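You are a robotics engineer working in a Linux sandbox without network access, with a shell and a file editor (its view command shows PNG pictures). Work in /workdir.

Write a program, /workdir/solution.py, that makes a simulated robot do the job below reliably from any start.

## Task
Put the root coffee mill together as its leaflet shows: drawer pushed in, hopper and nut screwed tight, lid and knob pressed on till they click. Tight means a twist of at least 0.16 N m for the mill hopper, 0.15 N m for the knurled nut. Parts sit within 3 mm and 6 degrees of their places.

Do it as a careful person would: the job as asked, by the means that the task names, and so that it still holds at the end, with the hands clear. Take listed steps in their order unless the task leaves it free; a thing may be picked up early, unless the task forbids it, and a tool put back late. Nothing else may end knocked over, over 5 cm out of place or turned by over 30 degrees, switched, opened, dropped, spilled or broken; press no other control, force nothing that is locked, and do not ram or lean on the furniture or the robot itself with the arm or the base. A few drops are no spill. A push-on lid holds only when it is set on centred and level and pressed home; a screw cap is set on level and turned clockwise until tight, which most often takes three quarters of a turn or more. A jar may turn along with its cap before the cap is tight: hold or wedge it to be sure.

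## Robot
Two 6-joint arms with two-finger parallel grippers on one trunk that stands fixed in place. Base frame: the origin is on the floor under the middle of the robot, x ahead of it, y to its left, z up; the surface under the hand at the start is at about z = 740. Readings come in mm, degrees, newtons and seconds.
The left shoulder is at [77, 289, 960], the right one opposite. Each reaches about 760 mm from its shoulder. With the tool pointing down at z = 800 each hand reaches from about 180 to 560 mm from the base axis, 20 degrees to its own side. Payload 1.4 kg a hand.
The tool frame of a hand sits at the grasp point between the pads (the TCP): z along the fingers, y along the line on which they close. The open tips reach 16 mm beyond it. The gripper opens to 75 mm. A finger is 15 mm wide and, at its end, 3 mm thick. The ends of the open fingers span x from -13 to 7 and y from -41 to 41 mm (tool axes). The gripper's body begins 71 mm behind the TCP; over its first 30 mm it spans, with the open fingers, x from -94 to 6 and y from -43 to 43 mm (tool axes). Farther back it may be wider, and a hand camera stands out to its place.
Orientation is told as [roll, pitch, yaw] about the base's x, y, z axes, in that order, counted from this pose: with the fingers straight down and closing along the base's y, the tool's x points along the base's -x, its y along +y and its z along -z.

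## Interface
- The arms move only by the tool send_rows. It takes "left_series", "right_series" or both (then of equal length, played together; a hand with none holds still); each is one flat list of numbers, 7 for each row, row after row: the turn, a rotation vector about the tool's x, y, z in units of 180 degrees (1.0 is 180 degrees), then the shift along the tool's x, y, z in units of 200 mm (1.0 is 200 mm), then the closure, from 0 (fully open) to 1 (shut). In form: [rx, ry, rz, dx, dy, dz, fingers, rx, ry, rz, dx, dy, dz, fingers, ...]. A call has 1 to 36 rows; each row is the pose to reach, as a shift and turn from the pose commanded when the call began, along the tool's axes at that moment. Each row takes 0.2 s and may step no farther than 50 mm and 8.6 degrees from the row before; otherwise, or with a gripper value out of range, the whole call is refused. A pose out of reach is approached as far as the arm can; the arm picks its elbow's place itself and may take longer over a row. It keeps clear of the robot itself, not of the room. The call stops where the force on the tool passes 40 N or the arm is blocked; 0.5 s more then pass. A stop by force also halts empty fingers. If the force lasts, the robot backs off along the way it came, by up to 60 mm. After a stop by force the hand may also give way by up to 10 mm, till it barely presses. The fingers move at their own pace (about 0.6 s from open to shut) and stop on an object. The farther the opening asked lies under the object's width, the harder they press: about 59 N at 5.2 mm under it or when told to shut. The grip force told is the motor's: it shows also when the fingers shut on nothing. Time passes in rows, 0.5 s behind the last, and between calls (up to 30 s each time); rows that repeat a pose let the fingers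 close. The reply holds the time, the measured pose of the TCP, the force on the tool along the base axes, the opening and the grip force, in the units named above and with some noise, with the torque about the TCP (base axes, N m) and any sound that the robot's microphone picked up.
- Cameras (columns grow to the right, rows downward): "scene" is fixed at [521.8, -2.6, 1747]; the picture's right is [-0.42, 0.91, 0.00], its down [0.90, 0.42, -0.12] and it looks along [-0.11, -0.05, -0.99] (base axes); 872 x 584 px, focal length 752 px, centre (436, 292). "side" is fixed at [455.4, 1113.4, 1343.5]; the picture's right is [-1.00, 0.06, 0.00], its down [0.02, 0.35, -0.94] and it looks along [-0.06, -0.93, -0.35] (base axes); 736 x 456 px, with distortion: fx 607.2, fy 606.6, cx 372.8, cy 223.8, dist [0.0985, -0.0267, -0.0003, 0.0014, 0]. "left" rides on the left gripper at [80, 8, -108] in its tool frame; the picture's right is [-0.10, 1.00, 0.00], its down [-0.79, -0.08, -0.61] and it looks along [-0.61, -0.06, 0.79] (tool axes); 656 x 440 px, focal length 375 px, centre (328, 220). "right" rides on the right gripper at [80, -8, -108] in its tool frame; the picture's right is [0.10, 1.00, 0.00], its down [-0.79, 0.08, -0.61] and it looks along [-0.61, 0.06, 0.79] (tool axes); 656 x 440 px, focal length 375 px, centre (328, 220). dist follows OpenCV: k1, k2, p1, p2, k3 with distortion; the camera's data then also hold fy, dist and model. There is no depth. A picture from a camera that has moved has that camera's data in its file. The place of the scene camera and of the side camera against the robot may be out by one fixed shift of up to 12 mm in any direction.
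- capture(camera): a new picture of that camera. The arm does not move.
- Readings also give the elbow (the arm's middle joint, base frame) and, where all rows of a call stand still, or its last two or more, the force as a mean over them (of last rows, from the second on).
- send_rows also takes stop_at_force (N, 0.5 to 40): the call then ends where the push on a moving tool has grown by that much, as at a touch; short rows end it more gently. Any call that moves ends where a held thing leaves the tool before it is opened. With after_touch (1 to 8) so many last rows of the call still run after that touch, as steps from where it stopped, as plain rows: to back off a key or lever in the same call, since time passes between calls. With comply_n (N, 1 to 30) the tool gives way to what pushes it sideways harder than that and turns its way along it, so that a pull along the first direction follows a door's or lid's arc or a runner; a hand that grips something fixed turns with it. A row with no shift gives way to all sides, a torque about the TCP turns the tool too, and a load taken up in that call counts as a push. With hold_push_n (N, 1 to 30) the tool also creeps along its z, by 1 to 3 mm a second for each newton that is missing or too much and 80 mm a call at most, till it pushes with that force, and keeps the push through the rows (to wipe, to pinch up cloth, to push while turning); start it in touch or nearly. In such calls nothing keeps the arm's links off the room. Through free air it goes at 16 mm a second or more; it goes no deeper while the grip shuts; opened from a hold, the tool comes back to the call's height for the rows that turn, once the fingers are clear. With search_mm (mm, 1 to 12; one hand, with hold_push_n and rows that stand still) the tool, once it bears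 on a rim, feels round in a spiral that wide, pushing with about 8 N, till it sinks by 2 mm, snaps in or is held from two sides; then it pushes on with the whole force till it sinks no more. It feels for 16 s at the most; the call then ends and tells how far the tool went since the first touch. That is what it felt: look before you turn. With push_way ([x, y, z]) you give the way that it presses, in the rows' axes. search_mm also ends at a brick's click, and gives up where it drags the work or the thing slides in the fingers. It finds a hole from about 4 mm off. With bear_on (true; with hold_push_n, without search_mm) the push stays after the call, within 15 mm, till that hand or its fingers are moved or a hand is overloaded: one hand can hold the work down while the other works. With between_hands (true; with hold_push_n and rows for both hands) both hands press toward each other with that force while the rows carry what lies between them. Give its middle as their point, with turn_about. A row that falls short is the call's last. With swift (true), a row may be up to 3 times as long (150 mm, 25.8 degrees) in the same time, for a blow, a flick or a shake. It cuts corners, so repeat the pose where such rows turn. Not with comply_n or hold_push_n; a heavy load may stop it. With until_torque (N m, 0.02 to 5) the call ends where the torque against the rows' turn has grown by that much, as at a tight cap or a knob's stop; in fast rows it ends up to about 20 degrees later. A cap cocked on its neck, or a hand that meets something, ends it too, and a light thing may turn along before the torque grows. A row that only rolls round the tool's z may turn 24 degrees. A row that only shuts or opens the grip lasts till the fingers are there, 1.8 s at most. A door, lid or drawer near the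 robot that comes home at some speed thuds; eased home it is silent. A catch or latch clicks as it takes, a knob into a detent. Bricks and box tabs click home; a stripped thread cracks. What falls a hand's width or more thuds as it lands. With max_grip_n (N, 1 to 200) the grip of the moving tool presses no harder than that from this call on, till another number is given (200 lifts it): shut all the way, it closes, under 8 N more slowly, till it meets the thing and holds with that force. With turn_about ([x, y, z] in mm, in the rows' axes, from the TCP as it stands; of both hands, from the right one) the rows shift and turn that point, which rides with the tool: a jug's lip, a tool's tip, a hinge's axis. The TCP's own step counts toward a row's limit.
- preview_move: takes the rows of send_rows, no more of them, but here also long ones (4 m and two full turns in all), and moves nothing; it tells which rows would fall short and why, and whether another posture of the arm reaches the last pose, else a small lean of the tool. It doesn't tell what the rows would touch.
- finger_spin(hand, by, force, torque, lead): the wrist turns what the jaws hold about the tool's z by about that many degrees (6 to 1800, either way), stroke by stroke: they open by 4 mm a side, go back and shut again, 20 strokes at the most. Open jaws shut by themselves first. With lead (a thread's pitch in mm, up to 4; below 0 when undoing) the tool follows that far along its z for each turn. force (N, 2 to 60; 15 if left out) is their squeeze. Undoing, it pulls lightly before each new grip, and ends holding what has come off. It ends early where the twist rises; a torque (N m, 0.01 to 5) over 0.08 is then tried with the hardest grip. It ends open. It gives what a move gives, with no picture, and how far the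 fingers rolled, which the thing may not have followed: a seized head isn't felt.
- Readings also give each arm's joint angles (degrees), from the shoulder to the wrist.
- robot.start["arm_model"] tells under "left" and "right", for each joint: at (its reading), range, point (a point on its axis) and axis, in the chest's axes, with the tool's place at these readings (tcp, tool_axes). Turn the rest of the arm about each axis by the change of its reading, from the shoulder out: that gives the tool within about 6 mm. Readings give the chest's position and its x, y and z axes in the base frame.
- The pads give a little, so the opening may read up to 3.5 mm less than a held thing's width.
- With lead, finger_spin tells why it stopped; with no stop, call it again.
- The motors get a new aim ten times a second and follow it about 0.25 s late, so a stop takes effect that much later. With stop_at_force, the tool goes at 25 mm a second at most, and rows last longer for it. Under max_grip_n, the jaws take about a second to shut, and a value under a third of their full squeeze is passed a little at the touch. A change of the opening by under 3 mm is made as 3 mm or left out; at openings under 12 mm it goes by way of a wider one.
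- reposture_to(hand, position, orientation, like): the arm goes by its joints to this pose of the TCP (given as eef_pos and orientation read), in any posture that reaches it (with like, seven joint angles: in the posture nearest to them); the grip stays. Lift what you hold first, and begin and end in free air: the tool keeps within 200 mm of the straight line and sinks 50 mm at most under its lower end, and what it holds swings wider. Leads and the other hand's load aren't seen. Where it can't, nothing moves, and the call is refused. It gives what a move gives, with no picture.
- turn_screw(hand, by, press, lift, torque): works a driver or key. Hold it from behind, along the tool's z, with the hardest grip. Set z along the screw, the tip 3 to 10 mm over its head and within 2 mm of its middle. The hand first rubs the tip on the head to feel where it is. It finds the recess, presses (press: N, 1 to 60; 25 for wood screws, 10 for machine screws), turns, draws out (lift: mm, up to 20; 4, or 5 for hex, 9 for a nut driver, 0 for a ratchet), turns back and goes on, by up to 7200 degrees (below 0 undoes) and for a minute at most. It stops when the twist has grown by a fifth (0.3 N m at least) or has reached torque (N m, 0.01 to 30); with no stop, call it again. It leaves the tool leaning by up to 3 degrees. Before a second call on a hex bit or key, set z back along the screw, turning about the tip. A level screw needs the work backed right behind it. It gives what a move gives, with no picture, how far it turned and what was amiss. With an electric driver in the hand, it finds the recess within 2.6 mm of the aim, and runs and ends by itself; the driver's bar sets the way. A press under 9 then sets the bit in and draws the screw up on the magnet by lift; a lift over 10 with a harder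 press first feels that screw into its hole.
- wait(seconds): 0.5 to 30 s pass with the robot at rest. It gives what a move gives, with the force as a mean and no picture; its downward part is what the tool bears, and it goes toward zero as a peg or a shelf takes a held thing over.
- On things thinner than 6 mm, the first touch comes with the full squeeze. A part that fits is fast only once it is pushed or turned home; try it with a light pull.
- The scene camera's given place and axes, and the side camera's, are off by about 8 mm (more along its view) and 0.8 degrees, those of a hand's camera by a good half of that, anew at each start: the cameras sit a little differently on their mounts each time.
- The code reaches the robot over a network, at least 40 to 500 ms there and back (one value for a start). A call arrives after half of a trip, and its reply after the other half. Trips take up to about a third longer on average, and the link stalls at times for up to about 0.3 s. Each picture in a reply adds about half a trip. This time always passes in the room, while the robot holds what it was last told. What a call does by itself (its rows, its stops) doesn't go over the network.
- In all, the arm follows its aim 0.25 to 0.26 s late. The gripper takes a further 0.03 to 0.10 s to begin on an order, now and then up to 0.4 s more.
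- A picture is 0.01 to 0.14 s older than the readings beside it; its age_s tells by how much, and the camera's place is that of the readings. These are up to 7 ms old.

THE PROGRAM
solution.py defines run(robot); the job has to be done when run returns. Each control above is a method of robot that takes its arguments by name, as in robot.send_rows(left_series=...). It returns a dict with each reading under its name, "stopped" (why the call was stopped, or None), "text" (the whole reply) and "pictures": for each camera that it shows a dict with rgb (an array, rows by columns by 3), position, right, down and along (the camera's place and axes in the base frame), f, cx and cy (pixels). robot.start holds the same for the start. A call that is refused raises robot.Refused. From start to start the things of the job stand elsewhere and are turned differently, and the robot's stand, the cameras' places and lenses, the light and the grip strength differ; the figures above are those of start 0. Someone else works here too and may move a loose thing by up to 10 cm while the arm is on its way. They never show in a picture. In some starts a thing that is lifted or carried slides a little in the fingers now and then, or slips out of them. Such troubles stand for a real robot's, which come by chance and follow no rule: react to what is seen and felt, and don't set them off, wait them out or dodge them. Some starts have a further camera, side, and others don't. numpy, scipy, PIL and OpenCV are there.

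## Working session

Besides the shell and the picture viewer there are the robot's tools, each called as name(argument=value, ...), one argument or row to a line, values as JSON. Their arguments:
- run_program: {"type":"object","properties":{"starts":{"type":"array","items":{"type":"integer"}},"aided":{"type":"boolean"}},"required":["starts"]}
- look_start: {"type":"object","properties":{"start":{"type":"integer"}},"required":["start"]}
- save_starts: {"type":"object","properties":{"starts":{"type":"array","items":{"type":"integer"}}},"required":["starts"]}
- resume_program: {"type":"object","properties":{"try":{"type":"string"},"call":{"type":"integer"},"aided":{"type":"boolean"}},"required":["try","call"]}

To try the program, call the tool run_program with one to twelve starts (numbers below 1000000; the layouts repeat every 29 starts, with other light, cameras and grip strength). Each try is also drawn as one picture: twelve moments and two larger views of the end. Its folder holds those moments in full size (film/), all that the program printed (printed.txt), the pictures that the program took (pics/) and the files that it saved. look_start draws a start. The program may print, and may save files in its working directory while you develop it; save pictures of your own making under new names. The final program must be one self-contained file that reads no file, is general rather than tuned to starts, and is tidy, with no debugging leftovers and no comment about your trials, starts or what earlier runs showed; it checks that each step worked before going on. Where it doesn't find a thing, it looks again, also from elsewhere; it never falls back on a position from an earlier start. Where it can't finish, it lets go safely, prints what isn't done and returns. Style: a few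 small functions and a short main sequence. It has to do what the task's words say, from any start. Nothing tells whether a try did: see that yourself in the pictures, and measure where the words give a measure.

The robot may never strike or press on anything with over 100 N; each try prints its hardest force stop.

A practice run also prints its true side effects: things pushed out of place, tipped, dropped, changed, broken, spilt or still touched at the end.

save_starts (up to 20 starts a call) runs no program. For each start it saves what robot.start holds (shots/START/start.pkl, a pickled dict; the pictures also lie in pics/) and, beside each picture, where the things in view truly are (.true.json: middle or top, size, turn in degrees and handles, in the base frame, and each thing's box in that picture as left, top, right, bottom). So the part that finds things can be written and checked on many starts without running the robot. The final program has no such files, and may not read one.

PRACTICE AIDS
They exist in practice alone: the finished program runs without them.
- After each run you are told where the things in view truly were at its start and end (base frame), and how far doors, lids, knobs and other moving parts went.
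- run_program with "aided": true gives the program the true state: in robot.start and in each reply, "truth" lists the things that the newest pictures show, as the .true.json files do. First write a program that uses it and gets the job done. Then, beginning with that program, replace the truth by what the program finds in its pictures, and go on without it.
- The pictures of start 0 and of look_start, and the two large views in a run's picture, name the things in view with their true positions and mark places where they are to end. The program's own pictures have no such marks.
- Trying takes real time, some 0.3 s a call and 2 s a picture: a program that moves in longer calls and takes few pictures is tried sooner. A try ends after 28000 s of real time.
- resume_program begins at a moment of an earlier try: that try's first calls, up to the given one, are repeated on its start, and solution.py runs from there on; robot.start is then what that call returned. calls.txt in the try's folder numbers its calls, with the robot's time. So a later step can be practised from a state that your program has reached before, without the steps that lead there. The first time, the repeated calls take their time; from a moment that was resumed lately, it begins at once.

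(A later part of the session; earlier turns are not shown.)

run_program(
  starts=[237,245,246,239,250,266,233,236,242,243,244,247],
)

```text
start 237: the program ran to its end; ended at 1462 s after 469 calls; force stops 0; side effects: none; picture: runs/056_start237/film.png
truly, at the start (base frame, mm): mill drawer middle [527.0, 46.0, 758.0], turned 173.0 degrees; burr spindle middle [398.0, -218.0, 794.0], turned -137.0 degrees; ring burr middle [291.0, -146.0, 748.0], turned 138.0 degrees; spacer ring middle [447.0, -375.0, 744.0], turned -132.0 degrees; mill crank middle [417.0, -294.0, 753.0], turned 63.0 degrees; mill hopper middle [661.0, -66.0, 765.0], turned 131.0 degrees; hopper lid middle [430.0, -78.0, 749.0], turned 52.0 degrees; knurled nut middle [618.0, -115.0, 748.0], turned -143.0 degrees; crank knob middle [321.0, -235.0, 754.0], turned 76.0 degrees; spindle block middle [398.0, -218.0, 748.0], turned -137.0 degrees; roof peg middle [216.0, -416.0, 760.0], turned -135.0 degrees; peg block middle [199.0, -433.0, 751.0], turned -135.0 degrees; roof peg middle [182.0, -450.0, 760.0], turned -135.0 degrees; leaf drying tray middle [100.0, -341.0, 751.0], turned -135.0 degrees; vent cowl middle [242.0, -511.0, 755.0], turned -135.0 degrees; coffee mill leaflet middle [694.0, -260.0, 873.0], turned -138.0 degrees
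truly, at the end (base frame, mm): mill drawer middle [515.0, -133.0, 770.0], turned -135.0 degrees; burr spindle middle [528.0, -146.0, 856.0], turned -135.0 degrees; ring burr middle [529.0, -147.0, 828.0], turned 108.0 degrees; spacer ring middle [528.0, -146.0, 887.0], turned -102.0 degrees; mill crank middle [553.0, -123.0, 901.0], turned 45.0 degrees; mill hopper middle [528.0, -146.0, 845.0], turned -61.0 degrees; hopper lid middle [528.0, -146.0, 874.0], turned 35.0 degrees; knurled nut middle [592.0, -115.0, 749.0], turned -152.0 degrees; crank knob middle [321.0, -235.0, 754.0], turned 76.0 degrees; roof peg middle [182.0, -450.0, 760.0], turned -135.0 degrees; root drying tray middle [118.0, -542.0, 751.0], turned -135.0 degrees; roof peg middle [216.0, -416.0, 760.0], turned -135.0 degrees; vent cowl middle [242.0, -511.0, 755.0], turned -135.0 degrees; peg block middle [199.0, -433.0, 751.0], turned -135.0 degrees; flower drying tray middle [-6.0, -447.0, 751.0], turned -135.0 degrees; leaf drying tray middle [100.0, -341.0, 751.0], turned -135.0 degrees
truly, parts that move: yellow mailer right inner wall turns from 90 (shut) to 0 (open) degrees: 0 at the start, 0 to 0 on the way, 0 at the end; yellow mailer right wall top turns from 90 (shut) to 0 (open) degrees: 0 at the start, 0 to 0 on the way, 0 at the end; yellow mailer right back ear turns from 90 (shut) to 0 (open) degrees: 0 at the start, 0 to 0 on the way, 0 at the end
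Trouble with the spindle: the right arm did not arrive: stopped in row 7 (right hand): the held thing left the tool; the commanded pose is now the measured one
Trouble with the spindle: the right hand is held up
Trouble with the spindle: the right hand is held up
Trouble with the spindle: the right arm did not arrive: stopped in row 5 (right hand): the held thing left the tool; the commanded pose is now the measured one
Trouble with the nut: there is no way to take the nut
Trouble with the nut: there is no way to take the nut
Trouble with the nut: there is no way to take the nut
Trouble with the nut: there is no way to take the nut
Trouble with the nut: there is no way to take the nut
Not done: nut, knob, crank

start 245: the program ran to its end; ended at 2444 s after 802 calls; force stops 0; side effects: none; picture: runs/056_start245/film.png
truly, at the start (base frame, mm): mill drawer middle [556.0, 115.0, 758.0], turned -55.0 degrees; burr spindle middle [388.0, -169.0, 794.0], turned -137.0 degrees; ring burr middle [435.0, -247.0, 748.0], turned 114.0 degrees; spacer ring middle [293.0, -234.0, 744.0], turned -64.0 degrees; mill crank middle [228.0, -123.0, 753.0], turned 74.0 degrees; mill hopper middle [656.0, 58.0, 765.0], turned 172.0 degrees; hopper lid middle [345.0, 1.0, 749.0], turned 14.0 degrees; knurled nut middle [398.0, -94.0, 748.0], turned -137.0 degrees; crank knob middle [618.0, -87.0, 754.0], turned 18.0 degrees; spindle block middle [388.0, -169.0, 748.0], turned -137.0 degrees; roof peg middle [216.0, -345.0, 760.0], turned -135.0 degrees; peg block middle [199.0, -362.0, 751.0], turned -135.0 degrees; roof peg middle [182.0, -379.0, 760.0], turned -135.0 degrees; vent cowl middle [242.0, -440.0, 755.0], turned -135.0 degrees; leaf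 drying tray middle [100.0, -270.0, 751.0], turned -135.0 degrees; coffee mill leaflet middle [700.0, -238.0, 873.0], turned -126.0 degrees
truly, at the end (base frame, mm): mill drawer middle [516.0, -62.0, 770.0], turned -135.0 degrees; burr spindle middle [528.0, -76.0, 856.0], turned -142.0 degrees; ring burr middle [529.0, -76.0, 828.0], turned 118.0 degrees; spacer ring middle [528.0, -76.0, 887.0], turned -130.0 degrees; mill crank middle [505.0, -99.0, 905.0], turned -135.0 degrees; mill hopper middle [528.0, -76.0, 845.0], turned -80.0 degrees; hopper lid middle [528.0, -76.0, 874.0], turned 95.0 degrees; knurled nut middle [528.0, -77.0, 909.0], turned 157.0 degrees; crank knob middle [482.0, -123.0, 915.0], turned -45.0 degrees; root drying tray middle [118.0, -472.0, 751.0], turned -135.0 degrees; roof peg middle [182.0, -379.0, 760.0], turned -135.0 degrees; vent cowl middle [242.0, -440.0, 755.0], turned -135.0 degrees; peg block middle [199.0, -362.0, 751.0], turned -135.0 degrees; roof peg middle [216.0, -345.0, 760.0], turned -135.0 degrees; drying safe leaflet middle [191.0, -828.0, 873.0], turned -135.0 degrees; leaf drying tray middle [100.0, -270.0, 751.0], turned -135.0 degrees
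truly, parts that move: yellow mailer right inner wall turns from 90 (shut) to 0 (open) degrees: 0 at the start, 0 to 0 on the way, 0 at the end
Trouble with the burr: the right arm did not arrive: stopped in row 6 (right hand): the held thing left the tool; the commanded pose is now the measured one
Trouble with the lid: the right arm did not arrive: stopped in row 8 (right hand): the held thing left the tool; the commanded pose is now the measured one
Trouble with the lid: the left arm did not arrive: stopped in row 7 (left hand): the held thing left the tool; the commanded pose is now the measured one
Trouble with the nut: the right arm did not arrive: stopped in row 7 (right hand): the held thing left the tool; the commanded pose is now the measured one
The mill is put together.

start 246: the program ran to its end; ended at 2216 s after 778 calls; force stops 0; side effects: none; picture: runs/056_start246/film.png
truly, at the start (base frame, mm): mill drawer middle [657.0, -184.0, 758.0], turned -70.0 degrees; burr spindle middle [434.0, -202.0, 794.0], turned -148.0 degrees; ring burr middle [357.0, -158.0, 748.0], turned -44.0 degrees; spacer ring middle [431.0, 42.0, 744.0], turned -163.0 degrees; mill crank middle [500.0, 152.0, 753.0], turned 85.0 degrees; mill hopper middle [553.0, -294.0, 765.0], turned 114.0 degrees; hopper lid middle [253.0, -122.0, 749.0], turned -58.0 degrees; knurled nut middle [659.0, -52.0, 748.0], turned 168.0 degrees; crank knob middle [419.0, -117.0, 754.0], turned 77.0 degrees; spindle block middle [434.0, -202.0, 748.0], turned -148.0 degrees; roof peg middle [252.0, -380.0, 760.0], turned -135.0 degrees; peg block middle [235.0, -397.0, 751.0], turned -135.0 degrees; roof peg middle [218.0, -414.0, 760.0], turned -135.0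 degrees; leaf drying tray middle [136.0, -305.0, 751.0], turned -135.0 degrees; vent cowl middle [277.0, -475.0, 755.0], turned -135.0 degrees; root drying tray middle [153.0, -507.0, 751.0], turned -135.0 degrees
truly, at the end (base frame, mm): mill drawer middle [551.0, -97.0, 770.0], turned -135.0 degrees; burr spindle middle [563.0, -111.0, 856.0], turned 39.0 degrees; ring burr middle [564.0, -111.0, 828.0], turned -59.0 degrees; spacer ring middle [563.0, -111.0, 887.0], turned 167.0 degrees; mill crank middle [541.0, -135.0, 905.0], turned -134.0 degrees; mill hopper middle [564.0, -111.0, 845.0], turned -93.0 degrees; hopper lid middle [564.0, -111.0, 874.0], turned -132.0 degrees; knurled nut middle [563.0, -112.0, 909.0], turned -1.0 degrees; crank knob middle [518.0, -158.0, 915.0], turned 64.0 degrees; root drying tray middle [153.0, -507.0, 751.0], turned -135.0 degrees; roof peg middle [218.0, -414.0, 760.0], turned -135.0 degrees; vent cowl middle [277.0, -475.0, 755.0], turned -135.0 degrees; flower drying tray middle [30.0, -412.0, 751.0], turned -135.0 degrees; roof peg middle [252.0, -380.0, 760.0], turned -135.0 degrees; peg block middle [235.0, -397.0, 751.0], turned -135.0 degrees; leaf drying tray middle [136.0, -305.0, 751.0], turned -135.0 degrees
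truly, parts that move: yellow mailer right inner wall turns from 90 (shut) to 0 (open) degrees: 0 at the start, 0 to 0 on the way, 0 at the end; yellow mailer right wall top turns from 90 (shut) to 0 (open) degrees: 0 at the start, 0 to 0 on the way, 0 at the end; yellow mailer right outer wall turns from 90 (shut) to 0 (open) degrees: -0 at the start, -0 to -0 on the way, -0 at the end; yellow mailer right front ear turns from 90 (shut) to 0 (open) degrees: -0 at the start, -0 to -0 on the way, -0 at the end
The mill is put together.

start 239: the program ran to its end; ended at 945 s after 313 calls; force stops 0; side effects: none; picture: runs/056_start239/film.png
truly, at the start (base frame, mm): mill drawer middle [427.0, -162.0, 758.0], turned -10.0 degrees; burr spindle middle [474.0, -268.0, 794.0], turned -166.0 degrees; ring burr middle [543.0, 6.0, 748.0], turned -86.0 degrees; spacer ring middle [672.0, -116.0, 744.0], turned -37.0 degrees; mill crank middle [518.0, 131.0, 753.0], turned -25.0 degrees; mill hopper middle [654.0, 17.0, 765.0], turned -94.0 degrees; hopper lid middle [363.0, -300.0, 749.0], turned -169.0 degrees; knurled nut middle [284.0, -32.0, 748.0], turned -166.0 degrees; crank knob middle [439.0, 67.0, 754.0], turned 171.0 degrees; spindle block middle [474.0, -268.0, 748.0], turned -166.0 degrees; roof peg middle [252.0, -380.0, 760.0], turned -135.0 degrees; leaf drying tray middle [136.0, -305.0, 751.0], turned -135.0 degrees; peg block middle [235.0, -397.0, 751.0], turned -135.0 degrees; roof peg middle [218.0, -414.0, 760.0], turned -135.0 degrees; vent cowl middle [277.0, -475.0, 755.0], turned -135.0 degrees; coffee mill leaflet middle [676.0, -308.0, 873.0], turned -138.0 degrees
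truly, at the end (base frame, mm): mill drawer middle [550.0, -98.0, 770.0], turned -135.0 degrees; burr spindle middle [564.0, -111.0, 856.0], turned -149.0 degrees; ring burr middle [564.0, -111.0, 828.0], turned -89.0 degrees; spacer ring middle [672.0, -116.0, 744.0], turned -37.0 degrees; mill crank middle [518.0, 131.0, 753.0], turned -25.0 degrees; mill hopper middle [564.0, -111.0, 845.0], turned -57.0 degrees; hopper lid middle [564.0, -111.0, 874.0], turned -140.0 degrees; knurled nut middle [284.0, -32.0, 748.0], turned -166.0 degrees; crank knob middle [439.0, 67.0, 754.0], turned 171.0 degrees; root drying tray middle [153.0, -507.0, 751.0], turned -135.0 degrees; roof peg middle [218.0, -414.0, 760.0], turned -135.0 degrees; flower drying tray middle [30.0, -412.0, 751.0], turned -135.0 degrees; vent cowl middle [277.0, -475.0, 755.0], turned -135.0 degrees; peg block middle [235.0, -397.0, 751.0], turned -135.0 degrees; roof peg middle [252.0, -380.0, 760.0], turned -135.0 degrees; leaf drying tray middle [136.0, -305.0, 751.0], turned -135.0 degrees
truly, parts that move: yellow mailer right inner wall turns from 90 (shut) to 0 (open) degrees: 0 at the start, 0 to 0 on the way, 0 at the end; yellow mailer right wall top turns from 90 (shut) to 0 (open) degrees: 0 at the start, 0 to 0 on the way, 0 at the end; yellow mailer right back ear turns from 90 (shut) to 0 (open) degrees: 0 at the start, 0 to 0 on the way, 0 at the end; yellow mailer right outer wall turns from 90 (shut) to 0 (open) degrees: -0 at the start, -0 to -0 on the way, -0 at the end
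Trouble with the spacer: a pose is out of reach of the right arm
Trouble with the spacer: there is no way to take the spacer
Trouble with the spacer: there is no way to take the spacer
Trouble with the spacer: there is no way to take the spacer
Trouble with the spacer: there is no way to take the spacer
Trouble with the spacer: there is no way to take the spacer
Not done: spacer, crank, nut, knob

start 250: the program ran to its end; ended at 1828 s after 614 calls; force stops 0; side effects: none; picture: runs/056_start250/film.png
truly, at the start (base frame, mm): mill drawer middle [631.0, 57.0, 758.0], turned 45.0 degrees; burr spindle middle [423.0, -307.0, 794.0], turned -146.0 degrees; ring burr middle [448.0, -41.0, 748.0], turned -3.0 degrees; spacer ring middle [225.0, -143.0, 744.0], turned 5.0 degrees; mill crank middle [382.0, -110.0, 753.0], turned 156.0 degrees; mill hopper middle [754.0, -90.0, 765.0], turned -67.0 degrees; hopper lid middle [558.0, -255.0, 749.0], turned -131.0 degrees; knurled nut middle [548.0, 44.0, 748.0], turned 167.0 degrees; crank knob middle [408.0, 64.0, 754.0], turned 79.0 degrees; spindle block middle [423.0, -307.0, 748.0], turned -146.0 degrees; roof peg middle [216.0, -416.0, 760.0], turned -135.0 degrees; leaf drying tray middle [100.0, -341.0, 751.0], turned -135.0 degrees; peg block middle [199.0, -433.0, 751.0], turned -135.0 degrees; roof peg middle [182.0, -450.0, 760.0], turned -135.0 degrees; vent cowl middle [242.0, -511.0, 755.0], turned -135.0 degrees; root coffee carton middle [663.0, 243.0, 750.0], turned -38.0 degrees
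truly, at the end (base frame, mm): mill drawer middle [515.0, -133.0, 770.0], turned -135.0 degrees; burr spindle middle [528.0, -147.0, 856.0], turned -142.0 degrees; ring burr middle [529.0, -147.0, 828.0], turned -19.0 degrees; spacer ring middle [528.0, -147.0, 887.0], turned -74.0 degrees; mill crank middle [505.0, -170.0, 905.0], turned -135.0 degrees; mill hopper middle [528.0, -146.0, 845.0], turned 26.0 degrees; hopper lid middle [528.0, -146.0, 874.0], turned -87.0 degrees; knurled nut middle [528.0, -147.0, 909.0], turned -154.0 degrees; crank knob middle [481.0, -193.0, 915.0], turned 49.0 degrees; roof peg middle [182.0, -450.0, 760.0], turned -135.0 degrees; root drying tray middle [118.0, -542.0, 751.0], turned -135.0 degrees; vent cowl middle [242.0, -511.0, 755.0], turned -135.0 degrees; roof peg middle [216.0, -416.0, 760.0], turned -135.0 degrees; peg block middle [199.0, -433.0, 751.0], turned -135.0 degrees; flower drying tray middle [-6.0, -447.0, 751.0], turned -135.0 degrees; leaf drying tray middle [100.0, -341.0, 751.0], turned -135.0 degrees
truly, parts that move: yellow mailer right inner wall turns from 90 (shut) to 0 (open) degrees: 0 at the start, 0 to 0 on the way, 0 at the end; yellow mailer right wall top turns from 90 (shut) to 0 (open) degrees: 0 at the start, 0 to 0 on the way, 0 at the end; yellow mailer right lid wing turns from 90 (shut) to 0 (open) degrees: 0 at the start, 0 to 0 on the way, 0 at the end; yellow mailer right back ear turns from 90 (shut) to 0 (open) degrees: 0 at the start, 0 to 0 on the way, 0 at the end; yellow mailer right outer wall turns from 90 (shut) to 0 (open) degrees: -0 at the start, -0 to -0 on the way, -0 at the end
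The mill is put together.

start 266: the program ran to its end; ended at 1805 s after 626 calls; force stops 0; side effects: none; picture: runs/056_start266/film.png
truly, at the start (base frame, mm): mill drawer middle [527.0, 46.0, 758.0], turned 173.0 degrees; burr spindle middle [398.0, -218.0, 794.0], turned -137.0 degrees; ring burr middle [291.0, -146.0, 748.0], turned 138.0 degrees; spacer ring middle [447.0, -375.0, 744.0], turned -132.0 degrees; mill crank middle [417.0, -294.0, 753.0], turned 63.0 degrees; mill hopper middle [661.0, -66.0, 765.0], turned 131.0 degrees; hopper lid middle [430.0, -78.0, 749.0], turned 52.0 degrees; knurled nut middle [618.0, -115.0, 748.0], turned -143.0 degrees; crank knob middle [321.0, -235.0, 754.0], turned 76.0 degrees; spindle block middle [398.0, -218.0, 748.0], turned -137.0 degrees; roof peg middle [216.0, -416.0, 760.0], turned -135.0 degrees; peg block middle [199.0, -433.0, 751.0], turned -135.0 degrees; roof peg middle [182.0, -450.0, 760.0], turned -135.0 degrees; leaf drying tray middle [100.0, -341.0, 751.0], turned -135.0 degrees; vent cowl middle [242.0, -511.0, 755.0], turned -135.0 degrees; root drying tray middle [118.0, -542.0, 751.0], turned -135.0 degrees
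truly, at the end (base frame, mm): mill drawer middle [516.0, -132.0, 770.0], turned -135.0 degrees; burr spindle middle [528.0, -147.0, 856.0], turned 37.0 degrees; ring burr middle [528.0, -146.0, 828.0], turned 108.0 degrees; spacer ring middle [528.0, -147.0, 887.0], turned -99.0 degrees; mill crank middle [505.0, -169.0, 905.0], turned -136.0 degrees; mill hopper middle [528.0, -146.0, 845.0], turned -137.0 degrees; hopper lid middle [528.0, -146.0, 874.0], turned 32.0 degrees; knurled nut middle [527.0, -147.0, 909.0], turned 2.0 degrees; crank knob middle [481.0, -192.0, 915.0], turned 90.0 degrees; roof peg middle [182.0, -450.0, 760.0], turned -135.0 degrees; root drying tray middle [118.0, -542.0, 751.0], turned -135.0 degrees; roof peg middle [216.0, -416.0, 760.0], turned -135.0 degrees; vent cowl middle [242.0, -511.0, 755.0], turned -135.0 degrees; peg block middle [199.0, -433.0, 751.0], turned -135.0 degrees; leaf drying tray middle [100.0, -341.0, 751.0], turned -135.0 degrees; drying safe leaflet middle [191.0, -899.0, 873.0], turned -135.0 degrees
truly, parts that move: yellow mailer right inner wall turns from 90 (shut) to 0 (open) degrees: 0 at the start, 0 to 0 on the way, 0 at the end; yellow mailer right wall top turns from 90 (shut) to 0 (open) degrees: 0 at the start, 0 to 0 on the way, 0 at the end; yellow mailer right lid wing turns from 90 (shut) to 0 (open) degrees: 0 at the start, 0 to 0 on the way, 0 at the end; yellow mailer right back ear turns from 90 (shut) to 0 (open) degrees: 0 at the start, 0 to 0 on the way, 0 at the end
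The mill is put together.

start 233: the program ran to its end; ended at 2042 s after 688 calls; force stops 0; side effects: none; picture: runs/056_start233/film.png
truly, at the start (base frame, mm): mill drawer middle [339.0, 186.0, 758.0], turned -129.0 degrees; burr spindle middle [550.0, -151.0, 794.0], turned -86.0 degrees; ring burr middle [532.0, 205.0, 748.0], turned -170.0 degrees; spacer ring middle [426.0, -133.0, 744.0], turned 165.0 degrees; mill crank middle [390.0, -3.0, 753.0], turned 105.0 degrees; mill hopper middle [639.0, -28.0, 765.0], turned 43.0 degrees; hopper lid middle [307.0, -96.0, 749.0], turned 22.0 degrees; knurled nut middle [455.0, 136.0, 748.0], turned 28.0 degrees; crank knob middle [598.0, 130.0, 754.0], turned -83.0 degrees; root coffee carton middle [347.0, 390.0, 750.0], turned 7.0 degrees; wrapped soap middle [492.0, 395.0, 749.0], turned -5.0 degrees; spindle block middle [550.0, -151.0, 748.0], turned -86.0 degrees; yellow mailer right inner wall middle [405.0, 494.0, 741.0], turned to 0.0 degrees (shut 90.0, open 0.0); leaf drying tray middle [362.0, -420.0, 751.0], turned -90.0 degrees; yellow mailer right wall top middle [405.0, 527.0, 741.0], turned to 0.0 degrees (shut 90.0, open 0.0)
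truly, at the end (base frame, mm): mill drawer middle [508.0, 20.0, 770.0], turned -90.0 degrees; burr spindle middle [527.0, 19.0, 856.0], turned -99.0 degrees; ring burr middle [527.0, 19.0, 828.0], turned 175.0 degrees; spacer ring middle [527.0, 20.0, 888.0], turned 179.0 degrees; mill crank middle [526.0, -13.0, 905.0], turned -91.0 degrees; mill hopper middle [527.0, 20.0, 845.0], turned -140.0 degrees; hopper lid middle [527.0, 20.0, 874.0], turned 50.0 degrees; knurled nut middle [527.0, 19.0, 909.0], turned -25.0 degrees; crank knob middle [525.0, -46.0, 915.0], turned -11.0 degrees; flower drying tray middle [362.0, -570.0, 751.0], turned -90.0 degrees; leaf drying tray middle [362.0, -420.0, 751.0], turned -90.0 degrees
truly, parts that move: yellow mailer right inner wall turns from 90 (shut) to 0 (open) degrees: 0 at the start, 0 to 0 on the way, 0 at the end; yellow mailer right wall top turns from 90 (shut) to 0 (open) degrees: 0 at the start, 0 to 0 on the way, 0 at the end; yellow mailer right lid wing turns from 90 (shut) to 0 (open) degrees: 0 at the start, 0 to 0 on the way, 0 at the end; yellow mailer right front ear turns from 90 (shut) to 0 (open) degrees: -0 at the start, -0 to -0 on the way, -0 at the end; yellow mailer front wall turns from 90 (shut) to 0 (open) degrees: 0 at the start, 0 to 0 on the way, 0 at the end; yellow mailer right outer wall turns from 90 (shut) to 0 (open) degrees: -0 at the start, -0 to -0 on the way, -0 at the end
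The mill is put together.

start 236: the program ran to its end; ended at 2368 s after 743 calls; force stops 0; side effects: none; picture: runs/056_start236/film.png
truly, at the start (base frame, mm): mill drawer middle [367.0, 100.0, 758.0], turned -112.0 degrees; burr spindle middle [627.0, -8.0, 794.0], turned -101.0 degrees; ring burr middle [543.0, -199.0, 748.0], turned -101.0 degrees; spacer ring middle [298.0, -69.0, 744.0], turned -39.0 degrees; mill crank middle [378.0, -26.0, 753.0], turned 68.0 degrees; mill hopper middle [631.0, 213.0, 765.0], turned 12.0 degrees; hopper lid middle [467.0, -107.0, 749.0], turned 59.0 degrees; knurled nut middle [505.0, 319.0, 748.0], turned 173.0 degrees; crank knob middle [494.0, 232.0, 754.0], turned 141.0 degrees; root coffee carton middle [347.0, 490.0, 750.0], turned 7.0 degrees; leaf drying tray middle [362.0, -320.0, 751.0], turned -90.0 degrees; yellow mailer right inner wall middle [405.0, 594.0, 741.0], turned to 0.0 degrees (shut 90.0, open 0.0); roof peg middle [497.0, -291.0, 760.0], turned -90.0 degrees; yellow mailer right front ear middle [322.0, 671.0, 741.0], turned to -0.0 degrees (shut 90.0, open 0.0); yellow mailer right wall top middle [405.0, 627.0, 741.0], turned to 0.0 degrees (shut 90.0, open 0.0); wrapped soap middle [492.0, 495.0, 749.0], turned -5.0 degrees
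truly, at the end (base frame, mm): mill drawer middle [508.0, 119.0, 770.0], turned -90.0 degrees; burr spindle middle [527.0, 120.0, 856.0], turned -7.0 degrees; ring burr middle [527.0, 120.0, 828.0], turned -71.0 degrees; spacer ring middle [527.0, 120.0, 887.0], turned 0.0 degrees; mill crank middle [527.0, 87.0, 905.0], turned -90.0 degrees; mill hopper middle [527.0, 120.0, 845.0], turned 119.0 degrees; hopper lid middle [527.0, 120.0, 874.0], turned 89.0 degrees; knurled nut middle [527.0, 119.0, 909.0], turned -143.0 degrees; crank knob middle [527.0, 54.0, 915.0], turned -175.0 degrees; root coffee carton middle [347.0, 490.0, 750.0], turned 7.0 degrees; flower drying tray middle [362.0, -470.0, 751.0], turned -90.0 degrees; yellow mailer right inner wall middle [405.0, 594.0, 741.0], turned to 0.0 degrees (shut 90.0, open 0.0); yellow mailer right wall top middle [405.0, 627.0, 741.0], turned to 0.0 degrees (shut 90.0, open 0.0); leaf drying tray middle [362.0, -320.0, 751.0], turned -90.0 degrees; yellow mailer right outer wall middle [405.0, 661.0, 741.0], turned to -0.0 degrees (shut 90.0, open 0.0)
truly, parts that move: yellow mailer right inner wall turns from 90 (shut) to 0 (open) degrees: 0 at the start, 0 to 0 on the way, 0 at the end; yellow mailer right front ear turns from 90 (shut) to 0 (open) degrees: -0 at the start, -0 to -0 on the way, -0 at the end; yellow mailer right wall top turns from 90 (shut) to 0 (open) degrees: 0 at the start, 0 to 0 on the way, 0 at the end; yellow mailer right outer wall turns from 90 (shut) to 0 (open) degrees: -0 at the start, -0 to -0 on the way, -0 at the end; yellow mailer right back ear turns from 90 (shut) to 0 (open) degrees: 0 at the start, 0 to 0 on the way, 0 at the end
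The mill is put together.

start 242: the program ran to its end; ended at 1626 s after 564 calls; force stops 0; side effects: none; picture: runs/056_start242/film.png
truly, at the start (base frame, mm): mill drawer middle [295.0, 358.0, 758.0], turned 93.0 degrees; burr spindle middle [428.0, 176.0, 794.0], turned -95.0 degrees; ring burr middle [258.0, 455.0, 748.0], turned 98.0 degrees; spacer ring middle [266.0, 167.0, 744.0], turned 129.0 degrees; mill crank middle [318.0, 99.0, 753.0], turned 96.0 degrees; mill hopper middle [457.0, 469.0, 765.0], turned 106.0 degrees; hopper lid middle [452.0, 17.0, 749.0], turned 161.0 degrees; knurled nut middle [372.0, 478.0, 748.0], turned -122.0 degrees; crank knob middle [523.0, 306.0, 754.0], turned 98.0 degrees; root drying tray middle [417.0, -250.0, 751.0], turned -90.0 degrees; flower drying tray middle [262.0, -270.0, 751.0], turned -90.0 degrees; roof peg middle [397.0, -139.0, 760.0], turned -90.0 degrees; vent cowl middle [482.0, -140.0, 755.0], turned -90.0 degrees; peg block middle [397.0, -115.0, 751.0], turned -90.0 degrees; roof peg middle [397.0, -91.0, 760.0], turned -90.0 degrees; leaf drying tray middle [262.0, -120.0, 751.0], turned -90.0 degrees
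truly, at the end (base frame, mm): mill drawer middle [408.0, 321.0, 770.0], turned -90.0 degrees; burr spindle middle [427.0, 320.0, 856.0], turned -9.0 degrees; ring burr middle [428.0, 320.0, 828.0], turned 99.0 degrees; spacer ring middle [427.0, 320.0, 887.0], turned -167.0 degrees; mill crank middle [426.0, 287.0, 905.0], turned -92.0 degrees; mill hopper middle [427.0, 320.0, 845.0], turned -131.0 degrees; hopper lid middle [427.0, 320.0, 874.0], turned -167.0 degrees; knurled nut middle [427.0, 319.0, 909.0], turned -101.0 degrees; crank knob middle [425.0, 254.0, 915.0], turned 117.0 degrees; root coffee carton middle [247.0, 690.0, 750.0], turned 7.0 degrees; safe roof middle [272.0, -655.0, 757.0], turned -90.0 degrees; flower drying tray middle [262.0, -270.0, 751.0], turned -90.0 degrees; mesh screen middle [457.0, -631.0, 799.0], turned 0.0 degrees
truly, parts that move: yellow mailer right inner wall turns from 90 (shut) to 0 (open) degrees: 0 at the start, 0 to 0 on the way, 0 at the end; yellow mailer right wall top turns from 90 (shut) to 0 (open) degrees: 0 at the start, 0 to 0 on the way, 0 at the end; yellow mailer right outer wall turns from 90 (shut) to 0 (open) degrees: -0 at the start, -0 to -0 on the way, -0 at the end
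The mill is put together.

start 243: the program ran to its end; ended at 1615 s after 561 calls; force stops 0; side effects: none; picture: runs/056_start243/film.png
truly, at the start (base frame, mm): mill drawer middle [221.0, 458.0, 758.0], turned -149.0 degrees; burr spindle middle [522.0, 223.0, 794.0], turned -102.0 degrees; ring burr middle [207.0, 267.0, 748.0], turned 170.0 degrees; spacer ring middle [438.0, 241.0, 744.0], turned 128.0 degrees; mill crank middle [322.0, 142.0, 753.0], turned -36.0 degrees; mill hopper middle [351.0, 480.0, 765.0], turned 114.0 degrees; hopper lid middle [302.0, 258.0, 749.0], turned 152.0 degrees; knurled nut middle [568.0, 518.0, 748.0], turned 160.0 degrees; crank knob middle [447.0, 492.0, 754.0], turned -160.0 degrees; root drying tray middle [417.0, -200.0, 751.0], turned -90.0 degrees; flower drying tray middle [262.0, -220.0, 751.0], turned -90.0 degrees; roof peg middle [397.0, -89.0, 760.0], turned -90.0 degrees; vent cowl middle [482.0, -90.0, 755.0], turned -90.0 degrees; peg block middle [397.0, -65.0, 751.0], turned -90.0 degrees; roof peg middle [397.0, -41.0, 760.0], turned -90.0 degrees; mesh screen middle [457.0, -581.0, 799.0], turned 0.0 degrees
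truly, at the end (base frame, mm): mill drawer middle [408.0, 370.0, 770.0], turned -90.0 degrees; burr spindle middle [427.0, 370.0, 856.0], turned 174.0 degrees; ring burr middle [427.0, 370.0, 828.0], turned -41.0 degrees; spacer ring middle [427.0, 370.0, 887.0], turned 164.0 degrees; mill crank middle [428.0, 337.0, 905.0], turned -88.0 degrees; mill hopper middle [427.0, 370.0, 845.0], turned -138.0 degrees; hopper lid middle [427.0, 370.0, 874.0], turned -162.0 degrees; knurled nut middle [427.0, 369.0, 909.0], turned 27.0 degrees; crank knob middle [429.0, 304.0, 915.0], turned 168.0 degrees; safe roof middle [272.0, -605.0, 757.0], turned -90.0 degrees; root coffee carton middle [247.0, 740.0, 750.0], turned 7.0 degrees; mesh screen middle [457.0, -581.0, 799.0], turned 0.0 degrees
truly, parts that move: yellow mailer right inner wall turns from 90 (shut) to 0 (open) degrees: 0 at the start, 0 to 0 on the way, 0 at the end; yellow mailer right wall top turns from 90 (shut) to 0 (open) degrees: 0 at the start, 0 to 0 on the way, 0 at the end
The mill is put together.

start 244: the program ran to its end; ended at 2197 s after 778 calls; force stops 0; side effects: none; picture: runs/056_start244/film.png
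truly, at the start (base frame, mm): mill drawer middle [389.0, -23.0, 758.0], turned 102.0 degrees; burr spindle middle [552.0, -108.0, 794.0], turned -74.0 degrees; ring burr middle [545.0, 163.0, 748.0], turned 53.0 degrees; spacer ring middle [647.0, -139.0, 744.0], turned 38.0 degrees; mill crank middle [440.0, -155.0, 753.0], turned 89.0 degrees; mill hopper middle [356.0, 147.0, 765.0], turned -138.0 degrees; hopper lid middle [325.0, -158.0, 749.0], turned 52.0 degrees; knurled nut middle [418.0, 242.0, 748.0], turned -169.0 degrees; crank knob middle [260.0, 21.0, 754.0], turned 130.0 degrees; root coffee carton middle [347.0, 390.0, 750.0], turned 7.0 degrees; leaf drying tray middle [362.0, -420.0, 751.0], turned -90.0 degrees; spindle block middle [552.0, -108.0, 748.0], turned -74.0 degrees; roof peg middle [497.0, -391.0, 760.0], turned -90.0 degrees; peg block middle [497.0, -415.0, 751.0], turned -90.0 degrees; wrapped soap middle [492.0, 395.0, 749.0], turned -5.0 degrees; roof peg middle [497.0, -439.0, 760.0], turned -90.0 degrees
truly, at the end (base frame, mm): mill drawer middle [508.0, 19.0, 770.0], turned -90.0 degrees; burr spindle middle [527.0, 19.0, 856.0], turned 172.0 degrees; ring burr middle [528.0, 20.0, 828.0], turned 39.0 degrees; spacer ring middle [527.0, 20.0, 887.0], turned 55.0 degrees; mill crank middle [526.0, -13.0, 905.0], turned -91.0 degrees; mill hopper middle [527.0, 20.0, 845.0], turned -10.0 degrees; hopper lid middle [527.0, 20.0, 874.0], turned 81.0 degrees; knurled nut middle [527.0, 19.0, 909.0], turned 33.0 degrees; crank knob middle [526.0, -46.0, 915.0], turned 113.0 degrees; flower drying tray middle [362.0, -570.0, 751.0], turned -90.0 degrees; root coffee carton middle [347.0, 390.0, 750.0], turned 7.0 degrees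; leaf drying tray middle [362.0, -420.0, 751.0], turned -90.0 degrees; yellow mailer right wall top middle [405.0, 527.0, 741.0], turned to 0.0 degrees (shut 90.0, open 0.0); yellow mailer right outer wall middle [405.0, 561.0, 741.0], turned to -0.0 degrees (shut 90.0, open 0.0); yellow mailer right inner wall middle [405.0, 494.0, 741.0], turned to 0.0 degrees (shut 90.0, open 0.0)
truly, parts that move: yellow mailer right wall top turns from 90 (shut) to 0 (open) degrees: 0 at the start, 0 to 0 on the way, 0 at the end; yellow mailer right outer wall turns from 90 (shut) to 0 (open) degrees: -0 at the start, -0 to -0 on the way, -0 at the end; yellow mailer right inner wall turns from 90 (shut) to 0 (open) degrees: 0 at the start, 0 to 0 on the way, 0 at the end; yellow mailer right back ear turns from 90 (shut) to 0 (open) degrees: 0 at the start, 0 to 0 on the way, 0 at the end; yellow mailer right lid wing turns from 90 (shut) to 0 (open) degrees: 0 at the start, 0 to 0 on the way, 0 at the end; yellow mailer right front ear turns from 90 (shut) to 0 (open) degrees: -0 at the start, -0 to -0 on the way, -0 at the end; yellow mailer front wall turns from 90 (shut) to 0 (open) degrees: 0 at the start, 0 to 0 on the way, 0 at the end
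Trouble with the nut: the left arm did not arrive: stopped in row 7 (left hand): the held thing left the tool; the commanded pose is now the measured one
The mill is put together.

start 247: the program ran to its end; ended at 2449 s after 826 calls; force stops 0; side effects: none; picture: runs/056_start247/film.png
truly, at the start (base frame, mm): mill drawer middle [379.0, 461.0, 758.0], turned -116.0 degrees; burr spindle middle [590.0, 156.0, 794.0], turned -70.0 degrees; ring burr middle [510.0, 206.0, 748.0], turned -54.0 degrees; spacer ring middle [469.0, 41.0, 744.0], turned -35.0 degrees; mill crank middle [546.0, 496.0, 753.0], turned 44.0 degrees; mill hopper middle [426.0, 258.0, 765.0], turned 34.0 degrees; hopper lid middle [334.0, 142.0, 749.0], turned 31.0 degrees; knurled nut middle [342.0, 326.0, 748.0], turned 60.0 degrees; crank knob middle [648.0, 395.0, 754.0], turned -72.0 degrees; leaf drying tray middle [362.0, -120.0, 751.0], turned -90.0 degrees; roof peg middle [497.0, -91.0, 760.0], turned -90.0 degrees; roof peg middle [497.0, -139.0, 760.0], turned -90.0 degrees; peg block middle [497.0, -115.0, 751.0], turned -90.0 degrees; root coffee carton middle [347.0, 690.0, 750.0], turned 7.0 degrees; flower drying tray middle [362.0, -270.0, 751.0], turned -90.0 degrees; vent cowl middle [582.0, -140.0, 755.0], turned -90.0 degrees
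truly, at the end (base frame, mm): mill drawer middle [508.0, 321.0, 770.0], turned -90.0 degrees; burr spindle middle [527.0, 320.0, 856.0], turned 173.0 degrees; ring burr middle [527.0, 320.0, 828.0], turned -40.0 degrees; spacer ring middle [527.0, 320.0, 888.0], turned -9.0 degrees; mill crank middle [528.0, 287.0, 905.0], turned -89.0 degrees; mill hopper middle [527.0, 320.0, 845.0], turned -145.0 degrees; hopper lid middle [527.0, 320.0, 874.0], turned 62.0 degrees; knurled nut middle [527.0, 319.0, 909.0], turned -84.0 degrees; crank knob middle [529.0, 254.0, 915.0], turned -57.0 degrees; root coffee carton middle [347.0, 690.0, 750.0], turned 7.0 degrees; safe roof middle [372.0, -655.0, 757.0], turned -90.0 degrees
truly, parts that move: yellow mailer right inner wall turns from 90 (shut) to 0 (open) degrees: 0 at the start, 0 to 0 on the way, 0 at the end; yellow mailer right wall top turns from 90 (shut) to 0 (open) degrees: 0 at the start, 0 to 0 on the way, 0 at the end; yellow mailer right outer wall turns from 90 (shut) to 0 (open) degrees: -0 at the start, -0 to -0 on the way, -0 at the end; yellow mailer right front ear turns from 90 (shut) to 0 (open) degrees: -0 at the start, -0 to -0 on the way, -0 at the end; yellow mailer right back ear turns from 90 (shut) to 0 (open) degrees: 0 at the start, 0 to 0 on the way, 0 at the end
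The mill is put together.
```

```bash
cd /workdir; ls runs | tail -13; for r in 056_start237 056_start239; do echo == $r; grep "STEP\|CARRY\|TROUBLE\|EXAM\|INSPECT" runs/$r/dbg.txt | cut -c1-200; done
```

```text
055_start223
056_start233
056_start236
056_start237
056_start239
056_start242
056_start243
056_start244
056_start245
056_start246
056_start247
056_start250
056_start266
== 056_start237
[16] t=68 STEP slide_in drawer
[16] CARRY lid right pitch 5 5 cost 3.5 tip 10 ('aside', array([ 363.1, -147.7]), 0)
[31] CARRY drawer left pitch 30 30 cost 3.2 tip 10 SEAT
[74] t=251 STEP set_on spindle
[74] CARRY nut right pitch 20 20 cost 12.3 tip 4 ('aside', array([435.1, -27.7]), 0)
[90] TROUBLE the right arm did not arrive: stopped in row 7 (right hand): the held thing left the tool; the commanded pose is now the measured one
[103]    EXAM nut True [ 585.9 -116.5  755. ] -> [ 586.6 -115.1  748.5] tilt 0
[103] CARRY nut right pitch 18 18 cost 13.2 tip 4 ('aside', array([411.1, -99.7]), 0)
[117] TROUBLE the right hand is held up
[122] CARRY nut right pitch 20 20 cost 16.1 tip 4 ('aside', array([411.1, -99.7]), 0)
[136] TROUBLE the right hand is held up
[141] CARRY nut right pitch 18 18 cost 18.4 tip 4 ('aside', array([411.1, -99.7]), 0)
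[162] TROUBLE the right arm did not arrive: stopped in row 5 (right hand): the held thing left the tool; the commanded pose is now the measured one
[175]    EXAM nut True [ 590.  -125.2  753.6] -> [ 584.8 -122.7  749.3] tilt 143
[175] CARRY spindle right pitch 23 23 cost 0.9 tip 55 SEAT
[205] t=710 STEP set_on burr
[205] CARRY burr right pitch 23 23 cost 2.0 tip 7 SEAT
[236] t=786 STEP screw_hopper hopper
[236] CARRY hopper right pitch 53 53 cost 5.5 tip 22 SEAT
[330] t=1077 STEP press_on lid
[330] CARRY lid right pitch 23 23 cost 1.0 tip 10 SEAT
[370] t=1189 STEP set_on spacer
[370] CARRY spacer right pitch 23 23 cost 1.1 tip 2 SEAT
[401] t=1268 STEP set_crank crank
[407] CARRY crank right pitch 23 23 cost 2.0 tip 1 SEAT
[440] t=1375 STEP screw_nut nut
[440] TROUBLE there is no way to take the nut
[452]    EXAM nut True [ 587.1 -119.7  752.4] -> [ 583.8 -122.2  749.5] tilt 142
[452] TROUBLE there is no way to take the nut
[457] TROUBLE there is no way to take the nut
[461] TROUBLE there is no way to take the nut
[465] TROUBLE there is no way to take the nut
[465] t=1451 STEP let_go hands
== 056_start239
[17] t=67 STEP slide_in drawer
[17] CARRY drawer right pitch 30 30 cost 3.5 tip 10 SEAT
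[19]    INSPECT drawer False
[28]    EXAM drawer True [ 435.3 -111.9  757.8] -> [ 435.5 -110.8  757.8] tilt 0
[28] CARRY drawer right pitch 30 30 cost 3.4 tip 10 SEAT
[69] t=224 STEP set_on spindle
[69] CARRY spindle right pitch 30 30 cost 2.0 tip 55 SEAT
[101] t=328 STEP set_on burr
[101] CARRY burr right pitch 38 38 cost 3.8 tip 7 SEAT
[138] t=417 STEP screw_hopper hopper
[138] CARRY hopper right pitch 53 53 cost 6.3 tip 22 SEAT
[241] t=731 STEP press_on lid
[241] CARRY lid right pitch 38 38 cost 2.6 tip 10 SEAT
[281] t=846 STEP set_on spacer
[281] CARRY spacer right pitch 45 45 cost 83.9 tip 6 ('aside', array([ 646.1, -160.9]), 0)
[288] TROUBLE a pose is out of reach of the right arm
[293] TROUBLE there is no way to take the spacer
[297] TROUBLE there is no way to take the spacer
[301] TROUBLE there is no way to take the spacer
[305] TROUBLE there is no way to take the spacer
[309] TROUBLE there is no way to take the spacer
[309] t=933 STEP let_go hands
```

```bash
cd /workdir; for r in 046_start7 045_start7 051_start181 055_start210; do echo == $r; grep "CARRY spacer\|TROUBLE" runs/$r/dbg.txt | cut -c1-200; done; awk '/STEP set_on spacer/,/STEP let_go/' runs/056_start239/dbg.txt | head -40 | cut -c1-200; cat dev/res.sh; sed -n 1,139p src/1_geometry.py
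```

```text
== 046_start7
== 045_start7
[60] TROUBLE the drawer is not home
[352] CARRY spacer right pitch 50 50 cost 51.4 tip 6 ('aside', array([ 663.4, -151.6]), 0)
[383] CARRY spacer right pitch 45 45 cost 14.1 tip 2 ('aside', array([ 411.9, -117.8]), 0)
[401] CARRY spacer right pitch 38 38 cost 2.4 tip 2 SEAT
[476] TROUBLE a pose is out of reach of the right arm
== 051_start181
[299] CARRY spacer right pitch 48 48 cost 55.2 tip 6 ('aside', array([ 649.9, -185.1]), 0)
[325] CARRY spacer right pitch 48 48 cost 17.8 tip 2 ('aside', array([495.6, -28.7]), 0)
[348] CARRY spacer right pitch 38 38 cost 2.5 tip 2 SEAT
== 055_start210
[257] CARRY spacer right pitch 48 48 cost 58.2 tip 6 ('aside', array([ 672.5, -188.6]), 0)
[284] CARRY spacer right pitch 45 45 cost 16.0 tip 2 ('aside', array([ 469.1, -176.4]), 0)
[304] CARRY spacer right pitch 38 38 cost 2.5 tip 2 SEAT
[281] t=846 STEP set_on spacer
[281] CARRY spacer right pitch 45 45 cost 83.9 tip 6 ('aside', array([ 646.1, -160.9]), 0)
[282]   follow r 22 miss [1.2 0.2 1.2] 
[283]   fit mill s=0.52 n=718 d=[-1.2  2.2 -0.9 -0.  -0.4  1.1]
[283]   fit spacer s=0.48 n=145 d=[ 2.1  1.3  0.   0.  -0.  -0. ]
[283]   fit spacer s=0.48 n=145 d=[ 0.5  0.9  0.   0.  -0.  -0. ]
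[283]   fit spacer s=0.48 n=145 d=[-0.3 -0.2  0.3  0.  -0.  -0. ]
[283] t=856 descend
[285]   follow r 37 miss [1.1 0.2 4.7] 
[286]   fit mill s=0.41 n=157 d=[ 7.  -1.   2.8  0.5 -1.  -0. ]
[287]   follow r 7 miss [ 2.3 -0.4  2.2] 
[288]   fit mill s=0.69 n=211 d=[-0.8  0.2 -1.  -0.   0.2  0.5]
[288]   fit spacer s=0.54 n=139 d=[ 2.   2.1  0.  -0.   0.   0. ]
[288] TROUBLE a pose is out of reach of the right arm
[288] t=869 recover
[290]   follow r 7 miss [ 0.   0.6 -0.8] 
[290] t=876 survey
[292]   follow r 83 miss [0.6 1.4 2.7] 
[293]    DOUBTFUL set()
[293] TROUBLE there is no way to take the spacer
[293] t=886 recover
[295]   follow r 9 miss [ 2.1 -0.4 -2.3] 
[295] t=894 survey
[296]   follow r 9 miss [ 1.1 -0.6 -1.4] 
[297]    DOUBTFUL set()
[297] TROUBLE there is no way to take the spacer
[297] t=898 recover
[299]   follow r 9 miss [ 0.3  0.6 -1.5] 
[299] t=906 survey
[300]   follow r 9 miss [-0.1 -0.  -0.7] 
[301]    DOUBTFUL set()
[301] TROUBLE there is no way to take the spacer
[301] t=910 recover
[303]   follow r 9 miss [ 0.7 -0.6 -0.1] 
[303] t=918 survey
[304]   follow r 9 miss [ 0.3 -0.7  0.5] 
[305]    DOUBTFUL set()
[305] TROUBLE there is no way to take the spacer
[305] t=921 recover
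[307]   follow r 9 miss [0.4 0.5 0.3] 
#!/bin/bash
# res.sh FOLDER TAG LAST : build a program that resumes from a checkpoint
cat > /tmp/res.py <<F

def run(robot):
    robot = _Log(robot); h = load(robot, '$1', '$2'); _CAP[0] = 9000
    for step in STEPS[$2:$3 + 1]:
        if not attempt(h, *step): break
    attempt(h, let_go, 'hands'); dbg('END')
F
cd /workdir; dev/build.sh dev/log.py /tmp/res.py
python3 -c "import pickle;print('call',pickle.load(open('/workdir/runs/$1/ck_$2.pkl','rb'))['n'])"
"""Assembles the root coffee mill.

The scene camera finds the mill and its parts. The hand cameras fit edge models of them, which
also tells how far each arm truly is from its readings. Lengths are in mm, angles in degrees.
"""
from collections import Counter
from contextlib import suppress
from copy import copy
from dataclasses import dataclass, replace
from itertools import product
from operator import itemgetter

import cv2
import numpy as np
from numpy.linalg import inv, norm
from scipy.spatial.transform import Rotation

TABLE = 740.0
UP = np.array([0, 0, 1.0])
first = itemgetter(0)


class Trouble(Exception):
    """A step did not work."""


class OutOfReach(Trouble):
    """There is no way for an arm to look at a place."""


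# ---------------------------------------------------------------- frames and kinematics

def shift(x=0.0, y=0.0, z=0.0):
    """4x4 translation; takes arrays too."""
    xyz = np.stack(np.broadcast_arrays(x, y, z), -1)
    pose = np.tile(np.eye(4), xyz.shape[:-1] + (1, 1))
    pose[..., :3, 3] = xyz
    return pose


def shift_by(vectors):
    return shift(*np.moveaxis(vectors, -1, 0))


def spin(axis, angle):
    """4x4 rotation about 'x', 'y' or 'z'; takes an array of angles too."""
    i, j = {'x': (1, 2), 'y': (2, 0), 'z': (0, 1)}[axis]
    angle = np.radians(angle)
    pose = np.tile(np.eye(4), angle.shape + (1, 1))
    pose[..., i, i] = pose[..., j, j] = np.cos(angle)
    pose[..., j, i], pose[..., i, j] = np.sin(angle), -np.sin(angle)
    return pose


def from_vector(vector):
    """Pose from a shift and a rotation vector."""
    pose = shift(*vector[:3])
    pose[:3, :3] = Rotation.from_rotvec(vector[3:], degrees=True).as_matrix()
    return pose


def to_vector(pose):
    return np.concatenate([pose[..., :3, 3], Rotation.from_matrix(pose[..., :3, :3]).as_rotvec(degrees=True)], -1)


def difference(goal, pose):
    """Shift and turn from a pose to a goal, in base axes."""
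    return np.concatenate([(goal - pose)[..., :3, 3], to_vector(goal @ inv(pose))[..., 3:]], -1)


def apply(pose, points):
    return np.asarray(points) @ np.swapaxes(pose[..., :3, :3], -1, -2) + pose[..., None, :3, 3]


def upright(x, y, z=TABLE, yaw=0.0):
    return shift(x, y, z) @ spin('z', yaw)


def bearing(vector):
    return np.degrees(np.arctan2(vector[..., 1], vector[..., 0]))


def yaw_of(pose):
    return bearing(pose[..., :2, 0])


def tilt_of(pose):
    return np.degrees(np.arccos(np.clip(pose[..., 2, 2], -1, 1)))


def stands(pose):
    return tilt_of(pose) < 25


def wrap(angle, period=360):
    return (angle + period / 2) % period - period / 2


DOWN = spin('y', 180)
SHOULDER = {'left': np.array([60.0, 300.0, 960.0]), 'right': np.array([60.0, -300.0, 960.0])}
UPPER_ARM, FOREARM, STRAIGHT_ELBOW = 264.0, np.hypot(245, 60), 13.76
WRIST, WRIST_TO_TCP = 74.1, shift(44, 0, 166.2)
JOINT_LOW = np.array([-140, -80, 30, -87, -87, -117])    # with a straighter elbow, friction reads as a large force
JOINT_HIGH = np.array([140, 115, 170, 87, 87, 117])


def forearm(side, q):
    """Pose of the forearm, with its origin in the elbow, at these six joint angles."""
    return (shift(*SHOULDER[side]) @ spin('z', q[..., 0]) @ shift(20) @ spin('y', q[..., 1]) @ shift(z=UPPER_ARM)
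            @ spin('y', q[..., 2] - 90))


def wrist(side, q):
    """Pose of the link behind the last two joints, with its origin where their axes meet."""
    return forearm(side, q) @ shift(245, 0, 60) @ spin('y', q[..., 3] - 90) @ shift(z=-WRIST)


def forward(side, q):
    """TCP pose at these six joint angles."""
    return wrist(side, q) @ spin('x', q[..., 4]) @ spin('z', -q[..., 5]) @ DOWN @ WRIST_TO_TCP


def inverse(side, pose):
    """Joint angles for TCP poses; an elbow under STRAIGHT_ELBOW tells how far a pose is out of reach."""
    hub = (pose @ inv(WRIST_TO_TCP))[..., :3, 3] - SHOULDER[side]
    base = bearing(hub)
    local = spin('z', -base) @ pose
    lean = np.arctan2(local[..., 0, 2], -local[..., 2, 2])
    out = norm(hub[..., :2], axis=-1) - 20 - WRIST * np.sin(lean)
    up = hub[..., 2] + WRIST * np.cos(lean)
    cosine = (out ** 2 + up ** 2 - UPPER_ARM ** 2 - FOREARM ** 2) / (2 * UPPER_ARM * FOREARM)
    bend = np.arccos(np.clip(cosine, -1, 1))
    shoulder = np.degrees(np.arctan2(out, up) - np.arctan2(FOREARM * np.sin(bend), UPPER_ARM + FOREARM * np.cos(bend)))
    elbow = np.degrees(bend) + STRAIGHT_ELBOW - 100 * np.maximum(cosine - 1, 0)
    hand = spin('y', np.degrees(lean)) @ local
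    return np.stack([base, shoulder, elbow, 180 - shoulder - elbow - np.degrees(lean),
                     np.degrees(np.arcsin(np.clip(local[..., 1, 2], -1, 1))),
                     np.degrees(np.arctan2(hand[..., 0, 1], -hand[..., 0, 0]))], -1)
```

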